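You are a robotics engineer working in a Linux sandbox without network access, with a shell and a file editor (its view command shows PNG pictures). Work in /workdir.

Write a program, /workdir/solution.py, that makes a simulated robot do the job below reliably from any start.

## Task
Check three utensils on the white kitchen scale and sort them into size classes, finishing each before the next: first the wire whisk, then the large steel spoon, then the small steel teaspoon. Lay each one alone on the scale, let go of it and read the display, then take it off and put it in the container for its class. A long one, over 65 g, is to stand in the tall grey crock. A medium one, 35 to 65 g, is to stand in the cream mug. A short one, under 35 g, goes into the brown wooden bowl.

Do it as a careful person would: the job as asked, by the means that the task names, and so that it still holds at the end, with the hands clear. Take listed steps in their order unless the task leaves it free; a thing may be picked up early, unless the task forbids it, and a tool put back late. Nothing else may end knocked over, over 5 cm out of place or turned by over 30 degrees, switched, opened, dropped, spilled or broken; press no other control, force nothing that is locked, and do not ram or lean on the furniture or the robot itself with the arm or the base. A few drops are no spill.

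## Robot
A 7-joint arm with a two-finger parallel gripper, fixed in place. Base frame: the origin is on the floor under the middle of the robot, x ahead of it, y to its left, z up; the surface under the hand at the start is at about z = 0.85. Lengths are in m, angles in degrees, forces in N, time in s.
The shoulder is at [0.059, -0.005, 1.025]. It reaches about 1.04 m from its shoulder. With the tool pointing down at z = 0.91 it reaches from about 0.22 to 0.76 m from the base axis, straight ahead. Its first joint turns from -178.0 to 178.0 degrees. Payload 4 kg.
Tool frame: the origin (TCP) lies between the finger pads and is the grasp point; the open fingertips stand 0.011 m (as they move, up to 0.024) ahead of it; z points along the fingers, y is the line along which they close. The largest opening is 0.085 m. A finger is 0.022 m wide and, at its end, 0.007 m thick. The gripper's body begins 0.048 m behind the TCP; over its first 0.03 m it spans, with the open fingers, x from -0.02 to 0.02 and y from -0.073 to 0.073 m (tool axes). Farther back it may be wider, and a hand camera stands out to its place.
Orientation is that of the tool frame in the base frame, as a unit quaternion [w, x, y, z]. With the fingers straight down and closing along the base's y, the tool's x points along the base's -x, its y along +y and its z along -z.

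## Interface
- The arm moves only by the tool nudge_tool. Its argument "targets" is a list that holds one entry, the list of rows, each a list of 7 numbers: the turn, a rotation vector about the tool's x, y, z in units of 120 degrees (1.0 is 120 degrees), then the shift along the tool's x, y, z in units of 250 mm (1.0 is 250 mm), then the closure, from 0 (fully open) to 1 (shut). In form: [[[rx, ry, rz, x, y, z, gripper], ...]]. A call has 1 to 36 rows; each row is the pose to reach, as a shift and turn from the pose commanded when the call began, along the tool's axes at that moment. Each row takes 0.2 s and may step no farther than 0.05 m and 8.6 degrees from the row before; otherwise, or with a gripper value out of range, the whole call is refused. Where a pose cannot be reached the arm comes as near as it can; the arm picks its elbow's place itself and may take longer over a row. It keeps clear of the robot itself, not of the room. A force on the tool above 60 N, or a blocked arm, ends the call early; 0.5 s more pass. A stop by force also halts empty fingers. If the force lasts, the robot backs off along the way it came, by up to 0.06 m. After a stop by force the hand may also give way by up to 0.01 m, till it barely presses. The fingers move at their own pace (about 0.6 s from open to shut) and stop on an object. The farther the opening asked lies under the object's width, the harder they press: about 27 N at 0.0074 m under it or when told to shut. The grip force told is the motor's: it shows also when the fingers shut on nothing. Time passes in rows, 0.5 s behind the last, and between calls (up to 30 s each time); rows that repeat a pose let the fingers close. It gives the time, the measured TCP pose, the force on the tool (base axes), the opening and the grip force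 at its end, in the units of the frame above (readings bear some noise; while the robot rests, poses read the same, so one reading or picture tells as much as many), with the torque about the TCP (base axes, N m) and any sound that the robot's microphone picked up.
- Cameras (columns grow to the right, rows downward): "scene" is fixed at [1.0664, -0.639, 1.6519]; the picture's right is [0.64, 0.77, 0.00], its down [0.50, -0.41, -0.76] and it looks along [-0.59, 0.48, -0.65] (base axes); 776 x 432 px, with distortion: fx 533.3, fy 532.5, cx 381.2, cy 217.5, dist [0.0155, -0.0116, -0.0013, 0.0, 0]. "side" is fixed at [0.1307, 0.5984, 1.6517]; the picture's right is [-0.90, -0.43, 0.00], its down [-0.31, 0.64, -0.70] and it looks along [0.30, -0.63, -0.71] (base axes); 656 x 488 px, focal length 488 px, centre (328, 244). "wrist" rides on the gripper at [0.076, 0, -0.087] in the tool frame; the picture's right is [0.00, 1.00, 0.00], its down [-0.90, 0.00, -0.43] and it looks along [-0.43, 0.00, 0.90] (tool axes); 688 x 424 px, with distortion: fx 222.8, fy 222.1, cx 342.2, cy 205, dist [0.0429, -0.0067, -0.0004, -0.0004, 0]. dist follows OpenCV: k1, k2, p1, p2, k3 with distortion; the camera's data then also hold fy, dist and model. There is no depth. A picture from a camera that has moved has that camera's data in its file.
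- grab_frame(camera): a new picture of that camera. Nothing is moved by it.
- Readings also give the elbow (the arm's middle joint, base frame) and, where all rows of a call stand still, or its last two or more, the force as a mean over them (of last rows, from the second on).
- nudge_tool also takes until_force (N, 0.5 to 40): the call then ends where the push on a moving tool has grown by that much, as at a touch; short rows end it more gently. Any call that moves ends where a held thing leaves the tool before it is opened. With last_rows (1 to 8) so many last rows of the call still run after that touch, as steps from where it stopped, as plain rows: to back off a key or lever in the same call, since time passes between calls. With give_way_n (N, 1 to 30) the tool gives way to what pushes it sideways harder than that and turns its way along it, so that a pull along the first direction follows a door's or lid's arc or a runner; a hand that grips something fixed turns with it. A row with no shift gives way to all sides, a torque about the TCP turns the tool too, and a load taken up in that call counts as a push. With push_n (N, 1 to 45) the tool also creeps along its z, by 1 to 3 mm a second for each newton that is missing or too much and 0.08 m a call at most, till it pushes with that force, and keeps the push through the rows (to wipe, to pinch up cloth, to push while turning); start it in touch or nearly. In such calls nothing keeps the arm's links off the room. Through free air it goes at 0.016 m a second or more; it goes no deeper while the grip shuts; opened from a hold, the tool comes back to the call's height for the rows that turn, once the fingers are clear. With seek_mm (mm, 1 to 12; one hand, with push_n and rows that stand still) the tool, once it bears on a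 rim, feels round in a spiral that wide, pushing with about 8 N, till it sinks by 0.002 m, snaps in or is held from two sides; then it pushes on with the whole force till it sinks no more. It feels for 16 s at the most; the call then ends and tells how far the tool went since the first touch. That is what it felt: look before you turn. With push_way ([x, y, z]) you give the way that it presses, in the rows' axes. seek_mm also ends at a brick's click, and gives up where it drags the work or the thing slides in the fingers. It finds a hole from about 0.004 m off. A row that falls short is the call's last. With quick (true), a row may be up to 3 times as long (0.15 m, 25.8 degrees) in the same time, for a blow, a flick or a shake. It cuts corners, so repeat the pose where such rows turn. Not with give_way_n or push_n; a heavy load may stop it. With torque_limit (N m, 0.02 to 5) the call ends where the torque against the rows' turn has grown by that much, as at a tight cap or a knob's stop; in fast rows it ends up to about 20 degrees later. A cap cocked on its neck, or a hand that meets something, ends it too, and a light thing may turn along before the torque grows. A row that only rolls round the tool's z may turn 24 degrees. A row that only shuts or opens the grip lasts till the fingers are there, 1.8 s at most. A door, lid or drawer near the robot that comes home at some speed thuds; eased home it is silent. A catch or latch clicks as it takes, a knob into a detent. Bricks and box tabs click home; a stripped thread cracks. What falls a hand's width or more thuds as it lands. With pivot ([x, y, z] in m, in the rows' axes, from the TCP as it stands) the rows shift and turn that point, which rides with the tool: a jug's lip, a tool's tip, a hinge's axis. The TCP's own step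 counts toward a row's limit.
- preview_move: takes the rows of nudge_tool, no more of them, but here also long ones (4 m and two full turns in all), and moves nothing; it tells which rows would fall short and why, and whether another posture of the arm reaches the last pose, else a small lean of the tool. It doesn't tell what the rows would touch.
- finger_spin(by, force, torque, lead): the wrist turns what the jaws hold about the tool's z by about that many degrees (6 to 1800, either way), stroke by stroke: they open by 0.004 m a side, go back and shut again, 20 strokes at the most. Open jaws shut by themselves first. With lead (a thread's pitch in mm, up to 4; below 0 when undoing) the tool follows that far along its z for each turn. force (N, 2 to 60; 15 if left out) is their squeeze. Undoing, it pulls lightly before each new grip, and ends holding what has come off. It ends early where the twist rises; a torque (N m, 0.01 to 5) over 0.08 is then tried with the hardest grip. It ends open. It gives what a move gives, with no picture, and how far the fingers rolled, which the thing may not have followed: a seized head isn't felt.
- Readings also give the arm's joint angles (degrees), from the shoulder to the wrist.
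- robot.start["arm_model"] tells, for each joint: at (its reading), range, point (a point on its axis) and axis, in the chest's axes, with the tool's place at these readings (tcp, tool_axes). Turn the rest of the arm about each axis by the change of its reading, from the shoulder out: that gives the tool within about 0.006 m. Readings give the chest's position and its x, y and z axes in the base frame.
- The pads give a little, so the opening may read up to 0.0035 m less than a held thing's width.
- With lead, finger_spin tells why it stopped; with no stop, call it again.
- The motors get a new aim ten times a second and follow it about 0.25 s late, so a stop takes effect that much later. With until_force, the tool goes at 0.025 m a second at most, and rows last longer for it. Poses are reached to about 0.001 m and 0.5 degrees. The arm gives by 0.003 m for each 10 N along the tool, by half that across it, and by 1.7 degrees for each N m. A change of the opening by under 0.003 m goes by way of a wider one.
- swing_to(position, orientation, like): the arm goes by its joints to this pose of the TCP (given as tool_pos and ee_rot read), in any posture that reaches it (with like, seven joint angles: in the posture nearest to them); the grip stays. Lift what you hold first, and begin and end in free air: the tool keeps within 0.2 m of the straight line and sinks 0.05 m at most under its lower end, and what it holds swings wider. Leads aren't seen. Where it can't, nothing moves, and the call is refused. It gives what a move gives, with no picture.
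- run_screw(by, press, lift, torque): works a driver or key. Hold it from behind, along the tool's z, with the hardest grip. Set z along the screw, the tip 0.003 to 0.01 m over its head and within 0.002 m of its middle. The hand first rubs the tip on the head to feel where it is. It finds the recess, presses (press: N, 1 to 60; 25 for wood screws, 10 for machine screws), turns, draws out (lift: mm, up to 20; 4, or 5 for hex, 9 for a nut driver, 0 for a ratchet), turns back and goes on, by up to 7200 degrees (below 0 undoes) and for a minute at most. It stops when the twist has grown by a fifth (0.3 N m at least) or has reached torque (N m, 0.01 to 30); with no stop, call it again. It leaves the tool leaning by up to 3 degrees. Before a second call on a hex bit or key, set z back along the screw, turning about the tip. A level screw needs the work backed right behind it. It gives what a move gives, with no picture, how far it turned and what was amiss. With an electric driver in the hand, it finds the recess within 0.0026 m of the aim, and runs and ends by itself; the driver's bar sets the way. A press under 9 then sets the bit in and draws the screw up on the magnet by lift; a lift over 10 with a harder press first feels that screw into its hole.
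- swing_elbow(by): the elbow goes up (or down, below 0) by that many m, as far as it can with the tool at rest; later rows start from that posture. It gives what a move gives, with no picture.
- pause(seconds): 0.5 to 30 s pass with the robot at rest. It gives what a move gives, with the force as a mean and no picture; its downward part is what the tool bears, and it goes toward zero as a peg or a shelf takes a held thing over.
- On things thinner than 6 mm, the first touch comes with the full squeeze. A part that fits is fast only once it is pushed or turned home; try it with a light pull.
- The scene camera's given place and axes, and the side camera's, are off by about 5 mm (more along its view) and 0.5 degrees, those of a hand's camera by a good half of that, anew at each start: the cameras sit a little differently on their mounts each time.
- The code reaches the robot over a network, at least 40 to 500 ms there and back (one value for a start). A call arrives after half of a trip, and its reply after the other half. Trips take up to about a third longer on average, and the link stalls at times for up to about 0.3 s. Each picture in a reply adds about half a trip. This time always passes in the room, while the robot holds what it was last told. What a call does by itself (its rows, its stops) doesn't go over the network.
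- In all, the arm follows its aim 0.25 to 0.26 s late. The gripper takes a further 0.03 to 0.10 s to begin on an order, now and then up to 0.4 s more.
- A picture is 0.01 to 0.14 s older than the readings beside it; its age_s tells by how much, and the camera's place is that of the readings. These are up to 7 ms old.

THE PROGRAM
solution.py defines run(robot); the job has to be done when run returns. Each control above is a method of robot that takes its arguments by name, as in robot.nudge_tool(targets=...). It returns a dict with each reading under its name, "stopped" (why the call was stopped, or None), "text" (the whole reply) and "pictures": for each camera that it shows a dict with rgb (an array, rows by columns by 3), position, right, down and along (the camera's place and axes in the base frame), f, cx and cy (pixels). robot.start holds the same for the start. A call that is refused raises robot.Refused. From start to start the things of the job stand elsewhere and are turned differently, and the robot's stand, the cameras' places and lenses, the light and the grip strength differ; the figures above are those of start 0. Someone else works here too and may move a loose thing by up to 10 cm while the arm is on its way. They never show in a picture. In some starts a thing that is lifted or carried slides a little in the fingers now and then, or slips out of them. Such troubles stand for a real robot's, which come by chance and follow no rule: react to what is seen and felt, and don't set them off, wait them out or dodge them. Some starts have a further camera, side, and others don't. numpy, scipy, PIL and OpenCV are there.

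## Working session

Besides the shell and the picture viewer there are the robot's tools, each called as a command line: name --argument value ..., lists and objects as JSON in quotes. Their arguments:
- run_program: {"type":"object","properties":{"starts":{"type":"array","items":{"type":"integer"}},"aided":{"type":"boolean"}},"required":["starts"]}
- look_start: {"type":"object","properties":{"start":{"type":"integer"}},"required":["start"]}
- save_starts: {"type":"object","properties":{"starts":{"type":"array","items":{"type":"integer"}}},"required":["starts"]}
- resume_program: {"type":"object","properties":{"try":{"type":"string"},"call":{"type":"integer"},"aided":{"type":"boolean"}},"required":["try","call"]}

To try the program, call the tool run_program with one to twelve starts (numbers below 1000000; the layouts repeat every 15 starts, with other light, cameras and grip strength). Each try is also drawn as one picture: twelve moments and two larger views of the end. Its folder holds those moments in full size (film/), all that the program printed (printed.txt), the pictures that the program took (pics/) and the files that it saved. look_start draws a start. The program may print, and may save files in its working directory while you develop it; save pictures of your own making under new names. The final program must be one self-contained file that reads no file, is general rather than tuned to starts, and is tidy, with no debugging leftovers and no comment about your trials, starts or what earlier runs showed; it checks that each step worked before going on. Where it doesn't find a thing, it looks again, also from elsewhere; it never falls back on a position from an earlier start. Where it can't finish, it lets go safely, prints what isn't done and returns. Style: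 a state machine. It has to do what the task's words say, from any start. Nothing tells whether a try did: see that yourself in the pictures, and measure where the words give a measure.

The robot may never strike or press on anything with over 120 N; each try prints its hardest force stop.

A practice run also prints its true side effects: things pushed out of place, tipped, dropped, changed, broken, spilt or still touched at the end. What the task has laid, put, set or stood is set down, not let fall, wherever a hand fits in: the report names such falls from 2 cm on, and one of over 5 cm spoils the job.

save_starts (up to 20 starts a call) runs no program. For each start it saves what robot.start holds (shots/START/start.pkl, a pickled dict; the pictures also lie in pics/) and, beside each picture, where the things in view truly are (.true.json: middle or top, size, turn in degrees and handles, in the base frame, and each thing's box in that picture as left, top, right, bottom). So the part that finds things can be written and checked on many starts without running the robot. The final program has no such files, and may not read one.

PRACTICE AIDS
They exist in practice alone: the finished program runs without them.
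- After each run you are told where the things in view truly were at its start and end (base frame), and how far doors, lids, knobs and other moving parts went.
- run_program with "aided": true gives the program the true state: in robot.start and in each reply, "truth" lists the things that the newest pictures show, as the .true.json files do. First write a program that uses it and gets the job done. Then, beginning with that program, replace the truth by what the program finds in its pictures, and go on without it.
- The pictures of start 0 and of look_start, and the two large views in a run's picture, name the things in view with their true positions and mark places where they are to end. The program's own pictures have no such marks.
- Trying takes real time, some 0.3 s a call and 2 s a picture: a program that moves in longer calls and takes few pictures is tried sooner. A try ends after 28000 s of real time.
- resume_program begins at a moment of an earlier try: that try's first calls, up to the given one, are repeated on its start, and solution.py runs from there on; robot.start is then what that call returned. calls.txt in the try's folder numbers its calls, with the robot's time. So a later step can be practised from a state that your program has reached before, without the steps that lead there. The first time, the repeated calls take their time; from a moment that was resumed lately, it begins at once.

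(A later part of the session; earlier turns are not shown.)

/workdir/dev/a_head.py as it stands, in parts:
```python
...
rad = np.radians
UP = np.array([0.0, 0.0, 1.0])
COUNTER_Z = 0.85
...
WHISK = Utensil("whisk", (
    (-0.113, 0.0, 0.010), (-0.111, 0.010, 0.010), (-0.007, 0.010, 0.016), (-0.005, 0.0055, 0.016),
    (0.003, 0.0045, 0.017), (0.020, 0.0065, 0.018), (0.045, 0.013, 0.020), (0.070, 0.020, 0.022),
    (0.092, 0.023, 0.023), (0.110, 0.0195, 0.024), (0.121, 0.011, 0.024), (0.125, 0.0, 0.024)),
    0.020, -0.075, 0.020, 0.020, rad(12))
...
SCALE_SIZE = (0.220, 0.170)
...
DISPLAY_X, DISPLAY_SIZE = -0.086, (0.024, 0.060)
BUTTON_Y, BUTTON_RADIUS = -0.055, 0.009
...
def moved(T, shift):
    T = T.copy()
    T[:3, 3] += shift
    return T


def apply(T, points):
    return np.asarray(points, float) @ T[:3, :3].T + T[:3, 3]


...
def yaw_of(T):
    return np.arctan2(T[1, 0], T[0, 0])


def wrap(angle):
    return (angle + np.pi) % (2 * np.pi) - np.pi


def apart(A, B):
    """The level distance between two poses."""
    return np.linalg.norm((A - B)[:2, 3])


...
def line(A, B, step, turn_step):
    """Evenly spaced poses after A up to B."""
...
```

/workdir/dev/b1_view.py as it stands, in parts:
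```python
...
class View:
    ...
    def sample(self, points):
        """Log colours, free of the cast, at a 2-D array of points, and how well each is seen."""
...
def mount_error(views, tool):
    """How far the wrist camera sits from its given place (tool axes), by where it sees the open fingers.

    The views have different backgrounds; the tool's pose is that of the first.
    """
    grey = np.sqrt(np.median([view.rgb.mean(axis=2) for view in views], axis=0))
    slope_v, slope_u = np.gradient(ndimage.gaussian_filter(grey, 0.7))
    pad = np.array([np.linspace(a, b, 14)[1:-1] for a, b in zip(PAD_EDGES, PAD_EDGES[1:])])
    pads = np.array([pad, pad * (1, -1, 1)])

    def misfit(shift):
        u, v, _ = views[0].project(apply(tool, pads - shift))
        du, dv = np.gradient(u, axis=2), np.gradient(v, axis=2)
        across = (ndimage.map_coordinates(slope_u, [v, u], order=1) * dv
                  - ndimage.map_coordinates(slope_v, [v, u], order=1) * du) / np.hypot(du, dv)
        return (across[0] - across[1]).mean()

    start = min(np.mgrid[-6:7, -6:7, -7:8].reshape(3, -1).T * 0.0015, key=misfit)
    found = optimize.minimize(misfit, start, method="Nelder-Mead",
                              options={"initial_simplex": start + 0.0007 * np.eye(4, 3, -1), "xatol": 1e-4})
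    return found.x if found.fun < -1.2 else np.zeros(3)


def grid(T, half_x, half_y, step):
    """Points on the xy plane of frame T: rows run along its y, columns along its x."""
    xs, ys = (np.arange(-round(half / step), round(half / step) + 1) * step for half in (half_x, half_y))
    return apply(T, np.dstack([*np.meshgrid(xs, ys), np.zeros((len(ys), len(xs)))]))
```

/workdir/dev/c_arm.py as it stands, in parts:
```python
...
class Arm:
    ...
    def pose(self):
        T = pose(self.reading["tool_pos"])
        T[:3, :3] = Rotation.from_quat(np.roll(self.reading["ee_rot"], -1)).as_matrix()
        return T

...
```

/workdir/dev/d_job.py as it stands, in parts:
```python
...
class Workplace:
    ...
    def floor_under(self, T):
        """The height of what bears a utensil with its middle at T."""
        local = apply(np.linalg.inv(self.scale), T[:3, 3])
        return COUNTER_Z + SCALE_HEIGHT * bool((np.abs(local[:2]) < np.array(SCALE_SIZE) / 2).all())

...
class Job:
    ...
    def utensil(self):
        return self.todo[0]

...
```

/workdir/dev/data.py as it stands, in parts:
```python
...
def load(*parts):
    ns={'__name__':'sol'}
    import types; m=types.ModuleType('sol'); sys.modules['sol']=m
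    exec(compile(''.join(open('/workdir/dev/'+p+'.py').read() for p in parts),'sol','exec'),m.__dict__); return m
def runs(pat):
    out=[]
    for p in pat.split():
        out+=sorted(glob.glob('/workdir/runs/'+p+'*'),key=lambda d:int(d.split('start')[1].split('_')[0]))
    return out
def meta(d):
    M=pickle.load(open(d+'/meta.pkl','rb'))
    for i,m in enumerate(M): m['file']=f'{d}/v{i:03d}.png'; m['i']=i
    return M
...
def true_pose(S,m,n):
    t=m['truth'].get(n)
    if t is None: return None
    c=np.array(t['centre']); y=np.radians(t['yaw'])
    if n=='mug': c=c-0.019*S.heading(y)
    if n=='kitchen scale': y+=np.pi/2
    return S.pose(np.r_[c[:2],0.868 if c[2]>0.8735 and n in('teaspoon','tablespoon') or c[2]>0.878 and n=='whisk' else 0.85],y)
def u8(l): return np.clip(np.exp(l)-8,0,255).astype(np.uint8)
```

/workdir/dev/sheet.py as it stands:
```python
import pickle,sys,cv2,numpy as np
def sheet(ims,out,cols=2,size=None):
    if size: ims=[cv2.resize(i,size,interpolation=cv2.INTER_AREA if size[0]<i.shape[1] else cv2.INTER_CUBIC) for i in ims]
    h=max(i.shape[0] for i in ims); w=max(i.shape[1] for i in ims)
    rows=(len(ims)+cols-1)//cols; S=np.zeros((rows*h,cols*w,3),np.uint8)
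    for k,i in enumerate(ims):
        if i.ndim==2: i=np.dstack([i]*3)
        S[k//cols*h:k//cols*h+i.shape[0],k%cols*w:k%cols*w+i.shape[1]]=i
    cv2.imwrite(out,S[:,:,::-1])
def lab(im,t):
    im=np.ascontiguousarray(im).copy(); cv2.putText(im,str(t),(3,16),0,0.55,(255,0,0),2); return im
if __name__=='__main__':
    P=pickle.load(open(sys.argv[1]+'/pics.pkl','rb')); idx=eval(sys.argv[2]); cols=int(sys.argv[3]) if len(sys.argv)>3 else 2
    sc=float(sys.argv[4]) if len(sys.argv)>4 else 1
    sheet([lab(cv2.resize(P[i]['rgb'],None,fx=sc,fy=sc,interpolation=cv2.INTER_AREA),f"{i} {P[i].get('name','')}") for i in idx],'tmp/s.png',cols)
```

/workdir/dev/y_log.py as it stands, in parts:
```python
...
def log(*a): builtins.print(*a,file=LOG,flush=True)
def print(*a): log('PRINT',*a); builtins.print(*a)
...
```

View /workdir/tmp/s.png

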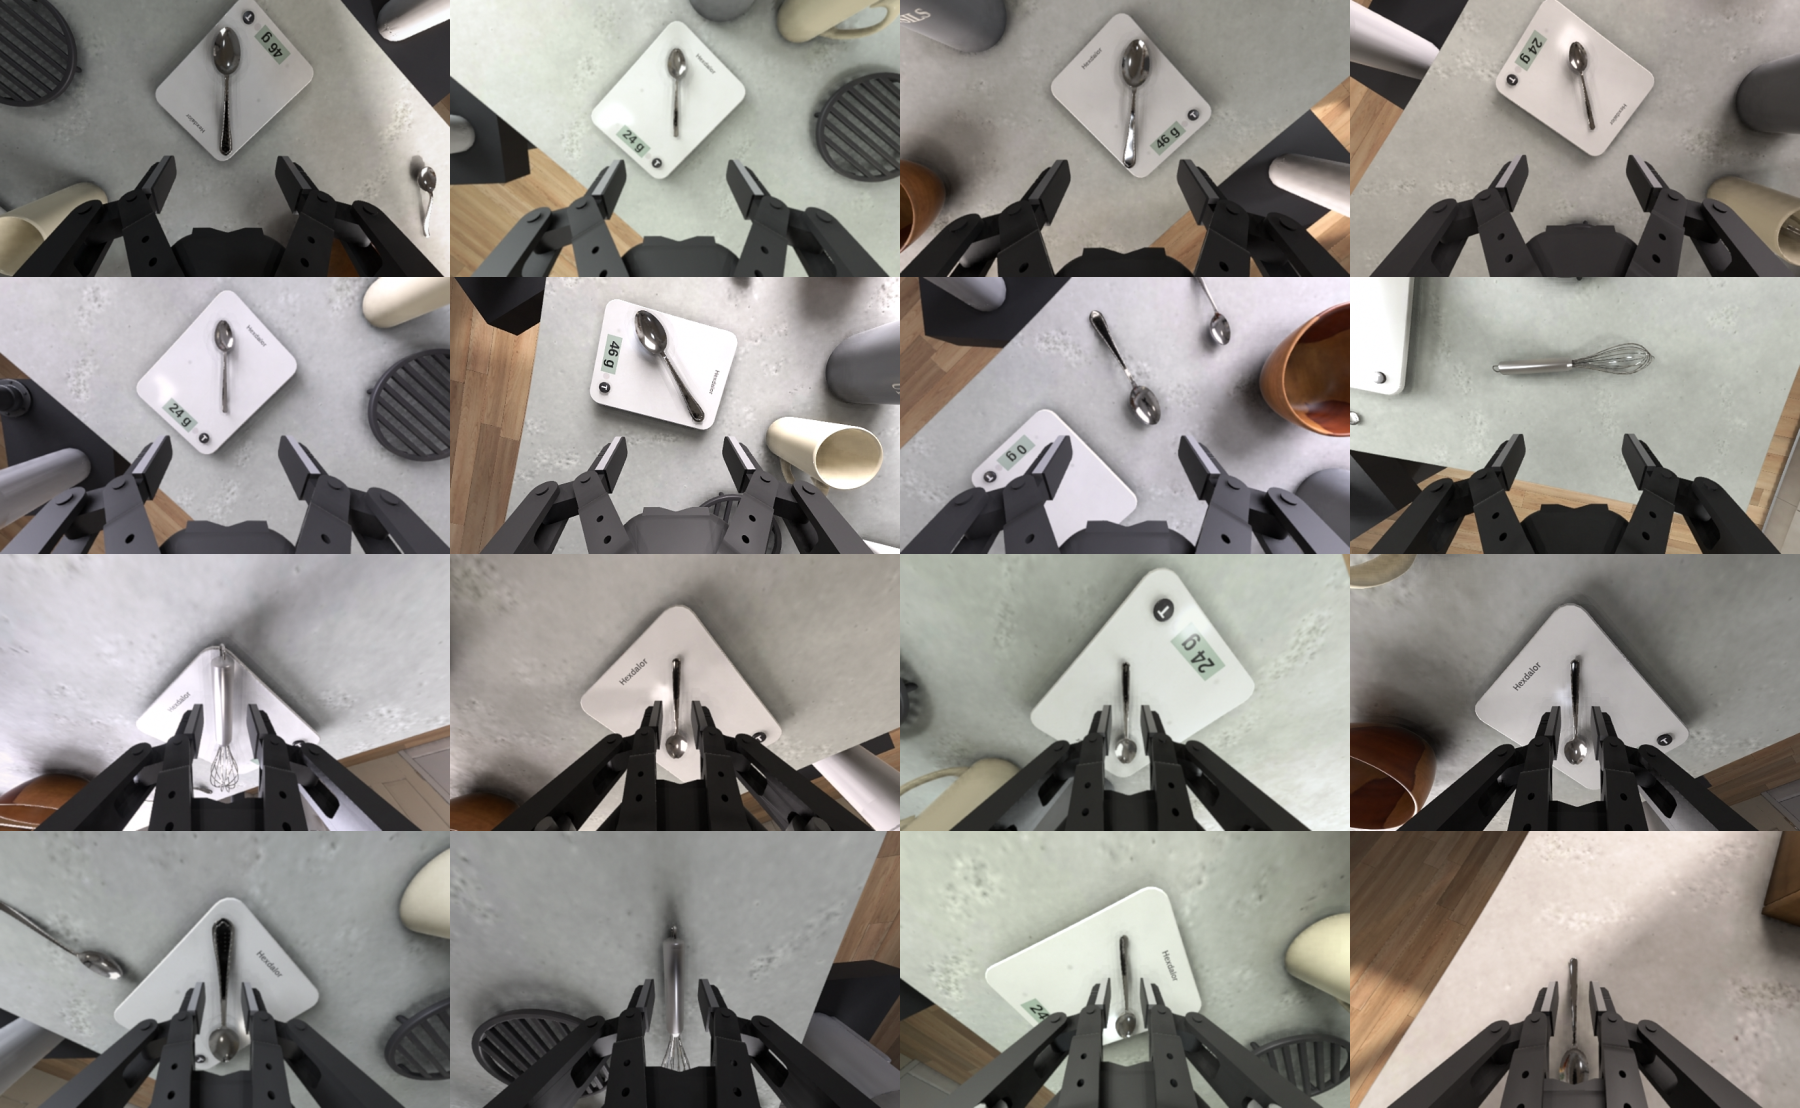

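```bash
cd /workdir; cat > dev/b2_find.py <<'E'
# ---------------------------------------------------------------- finding things by their edges

EDGE_SLOPE = 0.02           # change of log brightness per map cell that counts as half an edge
WORK_AREA = pose((0.45, 0.05, COUNTER_Z)), 0.55, 0.85
HERE = np.zeros(3)
ALL_TURNS = rad(np.arange(0, 360, 4))


def edges_along(corners, part, sign=1, spacing=0.002):
    """Rows (x, y, angle of the normal, part, sign) along a line. A negative sign marks edges that must not be."""
    corners = np.array(corners, float)
    run = np.r_[0, np.cumsum(np.linalg.norm(np.diff(corners, axis=0), axis=1))]
    marks = np.linspace(0, run[-1], max(2, int(run[-1] / spacing)) + 1)
    ends = np.c_[np.interp(marks, run, corners[:, 0]), np.interp(marks, run, corners[:, 1])]
    dx, dy = np.diff(ends, axis=0).T
    return np.c_[(ends[1:] + ends[:-1]) / 2, np.arctan2(dy, dx) + np.pi / 2, np.full((len(dx), 2), (part, sign))]


def arc(centre, radius, start=0.0, end=2 * np.pi):
    angles = np.linspace(start, end, 24)
    return np.c_[centre[0] + radius * np.cos(angles), centre[1] + radius * np.sin(angles)]


def vessel_edges(vessel):
    """Both edges of the rim, in four quarters."""
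    return np.vstack([edges_along(arc((0, 0), radius, k * np.pi / 2, (k + 1) * np.pi / 2), k)
                      for k in range(4) for radius in (vessel.radius, vessel.radius - vessel.wall)])


def scale_edges():
    """Parts: the long sides, the short sides, and the display with the button."""
    x, y = np.array(SCALE_SIZE) / 2
    dx, dy = np.array(DISPLAY_SIZE) / 2
    edges = [edges_along(arc((DISPLAY_X, BUTTON_Y), BUTTON_RADIUS), 2, spacing=0.001)]
    for side in (-1, 1):
        edges += [edges_along([(0.018 - x, side * y), (x - 0.018, side * y)], 0),
                  edges_along([(side * x, 0.018 - y), (side * x, y - 0.018)], 1),
                  edges_along([(DISPLAY_X + side * dx, -dy), (DISPLAY_X + side * dx, dy)], 2),
                  edges_along([(DISPLAY_X - dx, side * dy), (DISPLAY_X + dx, side * dy)], 2)]
    return np.vstack(edges)


def utensil_edges(utensil):
    """Parts: the rear and the front of the handle, the two sides of the head, the tip, and a whisk's inner wires."""
    x, half, _ = np.array(utensil.outline).T
    middle, shoulder = (x[0] + utensil.neck_x) / 2, x[-3]

    def flank(start, end, side, share=1.0, margin=0.0):
        xs = np.linspace(start, end, 12)
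        return np.c_[xs, side * (share * np.interp(xs, x, half) + margin)]

    edges = []
    for side, head in ((-1, 2), (1, 3)):
        for part, start, end in ((0, x[1], middle), (1, middle, utensil.neck_x), (head, utensil.neck_x, shoulder)):
            edges += [edges_along(flank(start, end, side), part),
                      edges_along(flank(start, end, side, margin=CLEAR), part, -1)]
        tip = np.c_[x[-3:], side * half[-3:]]
        edges += [edges_along(tip, 4), edges_along(tip + CLEAR * np.array([(0.4, 0.9 * side), (0.8, 0.6 * side), (1, 0)]), 4, -1),
                  edges_along([(x[0] - 0.013, side * half[1]), (x[0] - 0.045, side * half[1])], 0, -1)]
        if utensil is WHISK:
            edges += [edges_along(flank(x[1], middle, side, 0.4), 0), edges_along(flank(middle, x[2], side, 0.4), 1)]
            edges += [edges_along(flank(utensil.neck_x + 0.02, shoulder - 0.01, side, share), 5) for share in (0.25, 0.6)]
    return np.vstack(edges)


CLEAR = 0.013
SOFT = 0.004
PENALTY = 0.7


def weights_of(edges):
    """Each part counts about alike, and what must not be there counts against it."""
    groups = (2 * edges[:, 3] + (edges[:, 4] < 0)).astype(int)
    return np.where(edges[:, 4] < 0, -PENALTY, 1) / np.bincount(groups)[groups]


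class EdgeMap:
    """What some views show of a surface: its colours, and the strength and direction of its sharp edges.

    An edge is a complex number of size 0 to 1 with twice its normal's angle, so that it matches
    whether the thing is lighter or darker than its ground. A place on the map is (x, y, yaw).
    """

    def __init__(self, views, T, half_x, half_y, step, relief=None):
        self.frame, self.step = T, step
        points = grid(T, half_x, half_y, step)
        self.middle = (np.array(points.shape[1::-1]) - 1) / 2
        if relief is not None:
            points[..., 2] += np.interp((np.arange(points.shape[1]) - self.middle[0]) * step, *relief)
        edges, colours, total = 0, 0, 0
        for view in views:
            colour, weight = view.sample(points)
            weight = cv2.erode(weight, np.ones((3, 3)))
            sharp = colour - cv2.GaussianBlur(colour, (0, 0), SOFT / step) if SOFT else colour
            slope = (cv2.Sobel(sharp, -1, 1, 0) + 1j * cv2.Sobel(sharp, -1, 0, 1)) / 8
            tensor = ndimage.gaussian_filter((slope ** 2).mean(axis=2), 0.7)
            energy = ndimage.gaussian_filter((np.abs(slope) ** 2).mean(axis=2), 0.7)
            edges = edges + weight * tensor / (energy + EDGE_SLOPE ** 2)
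            colours = colours + weight[..., None] * colour
            total = total + weight
        self.seen = (total > 0.02).astype(np.float32)
        self.quality = total.sum() / max(self.seen.sum(), 1)
        self.edges = (edges / (total + 0.01)).astype(np.complex64)
        self.colours = colours / (total[..., None] + 1e-9)

    def at(self, layer, place, points):
        """A layer's values at points given about a place."""
        spots = (place[0] + 1j * place[1] + (points[:, 0] + 1j * points[:, 1]) * np.exp(1j * place[2])) / self.step
        return ndimage.map_coordinates(layer, [spots.imag + self.middle[1], spots.real + self.middle[0]], order=1)

    def agreement(self, edges, place):
        agreement = (self.at(self.edges, place, edges) * np.exp(-2j * (edges[:, 2] + place[2]))).real
        return np.where(edges[:, 4] < 0, np.maximum(agreement, 0), agreement)

    def in_sight(self, edges, place):
        """The share of each part that the views show."""
        return np.bincount(edges[:, 3].astype(int), np.maximum(weights_of(edges), 0) * self.at(self.seen, place, edges))

    def score(self, edges, place):
        """How well all the parts in sight fit, from 0 to 1."""
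        seen = self.in_sight(edges, place)
        parts = np.bincount(edges[:, 3].astype(int), weights_of(edges) * self.agreement(edges, place))
        self.parts = parts / np.maximum(seen, 0.3)
        return np.exp(np.log(np.maximum(self.parts[seen > 0.3], 0.03)).mean()) if (seen > 0.3).any() else 0.0

    def peaks(self, edges, turns):
        """The places at which the edges fit better than just around, the best first."""
        reach = int(np.hypot(edges[:, 0], edges[:, 1]).max() / self.step) + 2
        shape = [fft.next_fast_len(size + reach) for size in self.edges.shape]
        spectrum, weights = fft.fft2(self.edges, shape), weights_of(edges)
        best, best_turn = np.full(self.edges.shape, -1, np.float32), np.zeros(self.edges.shape)
        for turn in turns:
            spots = -(edges[:, 0] + 1j * edges[:, 1]) * np.exp(1j * turn) / self.step
            kernel = np.zeros(shape, np.complex64)
            np.add.at(kernel, (np.rint(spots.imag).astype(int), np.rint(spots.real).astype(int)),
                      weights * np.exp(-2j * (edges[:, 2] + turn)))
            score = fft.ifft2(spectrum * fft.fft2(kernel)).real[:best.shape[0], :best.shape[1]]
            best_turn[score > best] = turn
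            best = np.maximum(best, score)
        tops = (best == ndimage.maximum_filter(best, int(0.016 / self.step) | 1)) & (best > 0.1)
        rows, columns = np.nonzero(tops)
        return np.c_[(np.c_[columns, rows] - self.middle) * self.step, best_turn[tops]][np.argsort(-best[tops])]

    def settle(self, edges, place):
        """The nearby place with the best fit."""
        weights, unit = weights_of(edges), np.array([0.002, 0.002, 0.025])
        found = optimize.minimize(lambda d: -weights @ self.agreement(edges, place + d * unit), HERE,
                                  method="Nelder-Mead",
                                  options={"initial_simplex": np.eye(4, 3, -1), "xatol": 0.08, "fatol": 3e-3})
        return place + found.x * unit

    def tint(self, place, points):
        """How red and how yellow the surface is at points about a place."""
        points = points[self.at(self.seen, place, points) > 0.9]
        if not len(points):
            return 0.0, 0.0
        red, green, blue = (self.at(self.colours[..., k], place, points) for k in range(3))
        return np.median(red - green), np.median((red + green) / 2 - blue)

    def pose_at(self, place):
        return self.frame @ pose((place[0], place[1], 0), place[2])


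def search(views, edges, height, turns, near, count, span=0.18):
    """Poses on the counter at which edges of that height may be: anywhere in reach, or about a pose."""
    if near is None:
        (T, half_x, half_y), step = WORK_AREA, 0.0025
    else:
        T, step = pose((*near[:2, 3], COUNTER_Z)), 0.002
        half_x = half_y = span + np.hypot(edges[:, 0], edges[:, 1]).max()
    chart = EdgeMap(views, moved(T, UP * height), half_x, half_y, step)
    places = [place for place in chart.peaks(edges, turns)
              if (0.15 < np.hypot(*(T[:2, 3] + place[:2])) < 1.0 if near is None else np.hypot(*place[:2]) < span)]
    places = [place for place in places[:300] if chart.in_sight(edges, place).mean() > 0.6]
    places.sort(key=lambda place: -chart.score(edges, place))
    return [moved(chart.pose_at(place), -UP * height) for place in places[:count]]


def judge(views, edges, T, height, relief=None):
    """Fit edges near a pose in each view that shows them. Returns the mean score and pose."""
    half_x, half_y = np.abs(edges[:, :2]).max(axis=0) + 0.02
    fits = []
    for view in views:
        chart = EdgeMap([view], moved(T, UP * height), half_x, half_y, 0.0012, relief)
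        seen = chart.in_sight(edges, HERE)
        if seen.mean() > 0.6 and seen.min() > 0.3:
            place = chart.settle(edges, HERE)
            fits.append((chart.score(edges, place), place, chart.quality * seen.mean()))
            judge.parts = chart.parts
    if not fits:
        return 0.0, T
    scores, places, weights = (np.array(column) for column in zip(*fits))
    x, y, yaw = np.average(places, axis=0, weights=weights * scores ** 2)
    return np.average(scores, weights=weights), T @ pose((x, y, 0), yaw)


def utensil_fits(views, utensil, floor_under, near=None, count=6):
    """Scores and poses of the likeliest places of a utensil, the best first."""
    edges, (x, _, heights) = utensil_edges(utensil), np.array(utensil.outline).T
    height = heights[-4] + (0 if near is None else near[2, 3] - COUNTER_Z)
    fits = []
    for T in search(views, edges, height, ALL_TURNS, near, count):
        T = moved(T, UP * (floor_under(T) - T[2, 3]))
        fits.append(judge(views, edges, T, 0, (x, heights)))
    return sorted(fits, key=lambda fit: -fit[0])


E
cat > tmp/ev2.py <<'E'
import sys,time,pickle; sys.path.insert(0,'dev')
from data import *
from multiprocessing import Pool
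S=load('a_head','b1_view','b2_find'); np.set_printoptions(precision=2,suppress=True,linewidth=200)
mode=sys.argv[1]
for kv in sys.argv[3:]: exec('S.'+kv)
U={u.name:u for u in S.UTENSILS}
def floor(sc):
    return lambda T:0.85+0.018*bool((abs(S.apply(np.linalg.inv(sc),T[:3,3])[:2])<(0.11,0.085)).all())
def one(a):
    d,M,u=a; V=[view(S,m) for m in M]; tr={}
    for m in M: tr.update(m['truth'])
    m=dict(truth=tr); T=true_pose(S,m,u.name if hasattr(u,'name') else u); u=U[u]
    if T is None: return None
    sc=true_pose(S,m,'kitchen scale'); sc=M[0].get('scale') if sc is None else sc
    t0=time.time()
    F=S.utensil_fits(V,u,floor(sc) if sc is not None else lambda T:0.85,None if mode=='s' else S.moved(T,(0.02,0.01,0)))
    ok=lambda X:S.apart(X,T)<0.02 and abs(S.wrap(S.yaw_of(X)-S.yaw_of(T)))<0.25
    g=[f for f in F if ok(f[1])]; b=[f for f in F if not ok(f[1])]
    e=np.linalg.inv(T)@g[0][1] if g else None
    who=min([(np.linalg.norm(b[0][1][:2,3]-t.get('centre',[9,9])[:2]),k) for k,t in tr.items()]+[(0.09,'-')])[1] if b else ''
    return (d.split('/')[-1],M[0]['i'],u.name,g[0][0] if g else 0,b[0][0] if b else 0,who,(e[0,3]*1000,e[1,3]*1000,np.degrees(S.yaw_of(e))) if g else (np.nan,)*3,time.time()-t0)
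jobs=[]
for d in runs(sys.argv[2]):
    MM=meta(d)
    if mode=='s':
        M=[m for m in MM if m['tag']=='survey' and m['cam']=='wrist'][:6]; jobs+=[(d,M,u) for u in U]
    else:
        L=[m for m in MM if m['tag']==mode]; jobs+=[(d,[m],m['utensil']) for m in L[:9]]
with Pool(2) as p: R=[r for r in p.map(one,jobs,chunksize=3) if r]
for u in U:
    r=[x for x in R if x[2]==u]; t=np.array([x[3] for x in r]); f=np.array([x[4] for x in r]); e=np.array([x[6] for x in r])
    print(u,len(r),'true',np.percentile(t,[0,10,50]),'false',np.percentile(f,[50,90,100]),'wrong',(f>=t).sum(),'err',np.nanmean(e,0),np.nanstd(e,0),np.nanmax(abs(e),0),'%.1fs'%np.mean([x[7] for x in r]))
    print('    ',[(x[0][:3]+x[0][9:],x[1],round(float(x[3]),2),round(float(x[4]),2),x[5][:6]) for x in sorted(r,key=lambda x:x[3]-x[4])[:4]])
E
export OMP_NUM_THREADS=1 OPENBLAS_NUM_THREADS=1; time python3 tmp/ev2.py s "006 007 008 009"; time python3 tmp/ev2.py locate "008 009 010"
```

```text
whisk 26 true [0.3  0.38 0.48] false [0.32 0.44 0.48] wrong 2 err [-0.38 -0.28  0.69] [1.96 1.72 0.87] [3.9  5.29 2.52] 2.5s
     [('0074', 0, 0.38, 0.44, 'teaspo'), ('00819', 0, 0.3, 0.31, '-'), ('00817', 0, 0.34, 0.31, 'tables'), ('00916', 0, 0.42, 0.36, '-')]
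tablespoon 26 true [0.48 0.53 0.6 ] false [0.34 0.42 0.47] wrong 0 err [ 0.91  0.02 -0.03] [1.89 1.69 0.96] [5.79 3.83 2.2 ] 2.2s
     [('00817', 0, 0.53, 0.46, '-'), ('0072', 0, 0.55, 0.47, '-'), ('0074', 0, 0.53, 0.39, '-'), ('00819', 0, 0.48, 0.32, 'kitche')]
teaspoon 26 true [0.29 0.53 0.67] false [0.52 0.57 0.6 ] wrong 2 err [ 1.3  -0.01  0.33] [1.8  1.77 1.15] [5.61 3.68 4.31] 1.9s
     [('0074', 0, 0.29, 0.52, 'tables'), ('00819', 0, 0.47, 0.49, 'teaspo'), ('00929', 0, 0.59, 0.59, 'tables'), ('00926', 0, 0.61, 0.6, 'tables')]
whisk 39 true [0.4  0.62 0.68] false [0.27 0.34 0.5 ] wrong 0 err [-2.13 -0.74  0.01] [3.35 2.06 2.13] [8.19 4.9  8.16] 0.6s
     [('00918', 25, 0.4, 0.33, 'kitche'), ('00817', 8, 0.62, 0.5, 'trivet'), ('00918', 24, 0.51, 0.35, 'kitche'), ('00927', 11, 0.52, 0.31, 'trivet')]
tablespoon 42 true [0.   0.59 0.67] false [0.3  0.37 0.45] wrong 1 err [ 2.07 -0.52 -0.  ] [2.27 1.16 1.16] [6.58 3.14 3.  ] 0.5s
     [('00920', 23, 0.0, 0.24, 'kitche'), ('00921', 28, 0.52, 0.32, 'kitche'), ('00819', 21, 0.68, 0.45, 'teaspo'), ('00915', 21, 0.63, 0.38, '-')]
teaspoon 41 true [0.59 0.64 0.74] false [0.34 0.39 0.51] wrong 0 err [ 0.96 -0.11  0.2 ] [1.08 1.09 0.78] [3.21 3.37 1.9 ] 0.4s
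     [('00819', 34, 0.59, 0.48, 'teaspo'), ('01018', 40, 0.61, 0.45, '-'), ('00926', 40, 0.72, 0.51, '-'), ('00921', 43, 0.66, 0.35, 'kitche')]
real	1m39.552s
user	2m49.744s
sys	0m17.943s

real	0m42.118s
user	1m18.557s
sys	0m1.990s
```

```bash
cd /workdir; cat > tmp/vw.py <<'E'
import sys; sys.path.insert(0,'dev')
from data import *
S=load('a_head','b1_view','b2_find'); np.set_printoptions(precision=2,suppress=True)
U={u.name:u for u in S.UTENSILS}; ims=[]
for a in sys.argv[1:]:
    d,i,*n=a.split(':'); MM=meta('runs/'+d); idx=eval('['+i+']'); m=MM[idx[0]]; u=U[n[0] if n else m['utensil']]; tr={}
    for k in idx: tr.update(MM[k]['truth'])
    T=true_pose(S,dict(truth=tr),u.name); x,h,z=np.array(u.outline).T; V=[view(S,MM[k]) for k in idx]
    c=S.EdgeMap(V,T,0.17,0.055,0.0012,(x,z)); E=S.utensil_edges(u); p=c.settle(E,np.zeros(3)); s=c.score(E,p); print(a,round(s,2),c.parts,p*1000,tr[u.name]['tilt'])
    e=c.edges; hsv=np.dstack([(np.angle(e)%(2*np.pi))/2/np.pi*180,np.full(e.shape,255),np.abs(e)*255]).astype(np.uint8)
    A=cv2.resize(u8(c.colours),None,fx=2,fy=2,interpolation=cv2.INTER_CUBIC); B=cv2.resize(cv2.cvtColor(hsv,cv2.COLOR_HSV2RGB),None,fx=2,fy=2)
    z=(p[0]+1j*p[1]+(E[:,0]+1j*E[:,1])*np.exp(1j*p[2]))/c.step
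    for q,sg in zip(z,E[:,4]):
        cv2.circle(B,(int((q.real+c.middle[0]+.5)*2),int((q.imag+c.middle[1]+.5)*2)),1,(255,255,255) if sg>0 else (255,0,0),-1)
    ims.append(lab(np.vstack([A,B]),a))
sheet(ims,'tmp/s.png',3)
E
python3 tmp/vw.py 009_start20:23 009_start18:25 009_start18:24 009_start27:11 007_start4:0,1,2,3,4,5:teaspoon 009_start21:28
```

```text
009_start20:23 0.58 [ 0.79  0.71  0.35  0.56 -0.01] [ -0.05   0.93 -11.65] 0
009_start18:25 0.32 [ 0.62  0.42  0.59  0.38 -0.05  0.57] [  0.9    4.67 -41.14] 72
009_start18:24 0.45 [0.79 0.46 0.47 0.57 0.19 0.46] [   2.76    6.1  -100.58] 72
009_start27:11 0.49 [0.44 0.26 0.74 0.49 0.55 0.57] [-7.67 -1.06 16.42] 36
007_start4:0,1,2,3,4,5:teaspoon 0.37 [0.61 0.27 0.7  0.09 0.68] [ 0.64  2.49 12.33] 0
009_start21:28 0.53 [0.69 0.46 0.63 0.43 0.48] [  3.99  -1.24 -22.49] 0
```

View /workdir/tmp/s.png

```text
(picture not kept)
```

```bash
cd /workdir; python3 - <<'E'
s=open('dev/b2_find.py').read()
a=s.index("            sharp = colour - cv2"); b=s.index("            edges = edges + weight")
s=s[:a]+'''            slope = (cv2.Sobel(colour, -1, 1, 0) + 1j * cv2.Sobel(colour, -1, 0, 1)) / 8
            soft = ndimage.gaussian_filter(slope, (SOFT / step, SOFT / step, 0))
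            sharpness = np.clip(1 - (soft * slope.conj()).real / (np.abs(slope) ** 2 + 1e-9), 0, 1)
            slope *= sharpness
            tensor = ndimage.gaussian_filter((slope ** 2).mean(axis=2), 0.7)
            energy = ndimage.gaussian_filter((np.abs(slope) ** 2).mean(axis=2), 0.7)
'''+s[b:]
open('dev/b2_find.py','w').write(s)
E
export OMP_NUM_THREADS=1 OPENBLAS_NUM_THREADS=1; for o in "SOFT=0.004" "SOFT=0.004 PENALTY=0.4" "SOFT=0.006 PENALTY=0.4 CLEAR=0.010" "SOFT=0.004 PENALTY=0.4 EDGE_SLOPE=0.03 CLEAR=0.010"; do echo "== $o"; python3 tmp/ev2.py locate "008 009 010" $o | grep -v "^  "; done;  python3 tmp/ev2.py s "006 007 008 009" PENALTY=0.4 CLEAR=0.010; python3 tmp/vw.py 009_start20:23 009_start18:25 009_start18:24 009_start27:11 007_start4:0,1,2,3,4,5:teaspoon 009_start21:28
```

```text
== SOFT=0.004
whisk 39 true [0.37 0.61 0.71] false [0.19 0.32 0.49] wrong 0 err [-2.06 -1.14  0.31] [2.72 2.4  2.1 ] [7.99 6.21 8.31] 0.7s
tablespoon 42 true [0.   0.62 0.7 ] false [0.26 0.31 0.4 ] wrong 1 err [ 1.48 -0.44 -0.05] [1.93 1.04 0.95] [6.27 2.18 3.  ] 0.6s
teaspoon 41 true [0.63 0.7  0.79] false [0.31 0.38 0.45] wrong 0 err [ 0.77 -0.13  0.27] [1.07 1.01 0.89] [3.1  2.75 2.87] 0.5s
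== SOFT=0.004 PENALTY=0.4
whisk 39 true [0.45 0.62 0.71] false [0.2  0.35 0.39] wrong 0 err [-2.45 -0.82  0.17] [2.93 2.25 2.03] [8.31 6.08 8.36] 0.6s
tablespoon 42 true [0.   0.68 0.73] false [0.27 0.32 0.43] wrong 1 err [ 1.64 -0.41  0.01] [1.87 1.03 0.88] [6.27 2.23 3.  ] 0.6s
teaspoon 41 true [0.64 0.71 0.8 ] false [0.31 0.39 0.47] wrong 0 err [ 0.78 -0.12  0.24] [1.03 1.   0.86] [3.1  2.8  2.89] 0.4s
== SOFT=0.006 PENALTY=0.4 CLEAR=0.010
whisk 39 true [0.47 0.61 0.72] false [0.23 0.38 0.51] wrong 0 err [-2.02 -1.02  0.2 ] [2.72 2.21 2.02] [8.1  6.11 8.77] 0.7s
tablespoon 42 true [0.   0.64 0.74] false [0.27 0.35 0.43] wrong 1 err [ 1.58 -0.39  0.01] [1.68 1.08 0.83] [4.76 2.5  2.02] 0.6s
teaspoon 41 true [0.64 0.69 0.79] false [0.32 0.41 0.48] wrong 0 err [ 0.75 -0.15  0.31] [1.09 0.97 0.85] [3.05 2.7  2.78] 0.5s
== SOFT=0.004 PENALTY=0.4 EDGE_SLOPE=0.03 CLEAR=0.010
whisk 39 true [0.4  0.54 0.67] false [0.19 0.28 0.33] wrong 0 err [-2.55 -1.03  0.29] [2.79 2.26 2.07] [8.86 5.81 8.55] 0.6s
tablespoon 42 true [0.   0.61 0.7 ] false [0.24 0.3  0.36] wrong 1 err [ 1.42 -0.36  0.02] [1.59 1.02 0.75] [4.53 2.21 1.8 ] 0.6s
teaspoon 41 true [0.57 0.67 0.77] false [0.28 0.33 0.46] wrong 0 err [ 0.66 -0.11  0.25] [1.09 0.98 0.73] [2.99 2.89 1.56] 0.4s
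whisk 26 true [0.3  0.37 0.47] false [0.3  0.38 0.4 ] wrong 0 err [-1.13 -0.44  0.55] [2.12 1.52 0.92] [6.08 4.67 2.23] 3.3s
     [('0074', 0, 0.37, 0.36, '-'), ('00819', 0, 0.3, 0.26, '-'), ('00817', 0, 0.32, 0.28, '-'), ('00927', 0, 0.5, 0.4, '-')]
tablespoon 26 true [0.51 0.61 0.66] false [0.35 0.43 0.46] wrong 0 err [ 0.8  -0.12  0.06] [1.92 1.62 0.96] [5.32 3.44 2.06] 2.8s
     [('00817', 0, 0.56, 0.43, 'tables'), ('0072', 0, 0.62, 0.45, 'tables'), ('00819', 0, 0.51, 0.32, '-'), ('00915', 0, 0.66, 0.44, '-')]
teaspoon 26 true [0.55 0.64 0.73] false [0.47 0.55 0.6 ] wrong 0 err [ 1.04 -0.04  0.33] [1.61 1.72 1.21] [4.74 3.84 4.16] 2.6s
     [('00929', 0, 0.63, 0.6, 'tables'), ('0076', 0, 0.56, 0.46, 'trivet'), ('00817', 0, 0.55, 0.44, '-'), ('00926', 0, 0.72, 0.59, 'tables')]
009_start20:23 0.51 [ 0.7   0.75  0.25  0.73 -0.01] [ -0.62   0.88 -14.74] 0
009_start18:25 0.42 [0.54 0.44 0.52 0.44 0.18 0.54] [  0.25   4.59 -34.99] 72
009_start18:24 0.48 [0.68 0.5  0.7  0.51 0.17 0.6 ] [  0.16   4.43 -41.44] 72
009_start27:11 0.48 [0.43 0.21 0.78 0.54 0.57 0.57] [-7.77 -0.64  6.45] 36
007_start4:0,1,2,3,4,5:teaspoon 0.5 [0.67 0.43 0.73 0.18 0.77] [ 0.03  2.49 10.66] 0
009_start21:28 0.58 [0.66 0.58 0.73 0.54 0.43] [ 2.57 -0.34 -9.21] 0
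```

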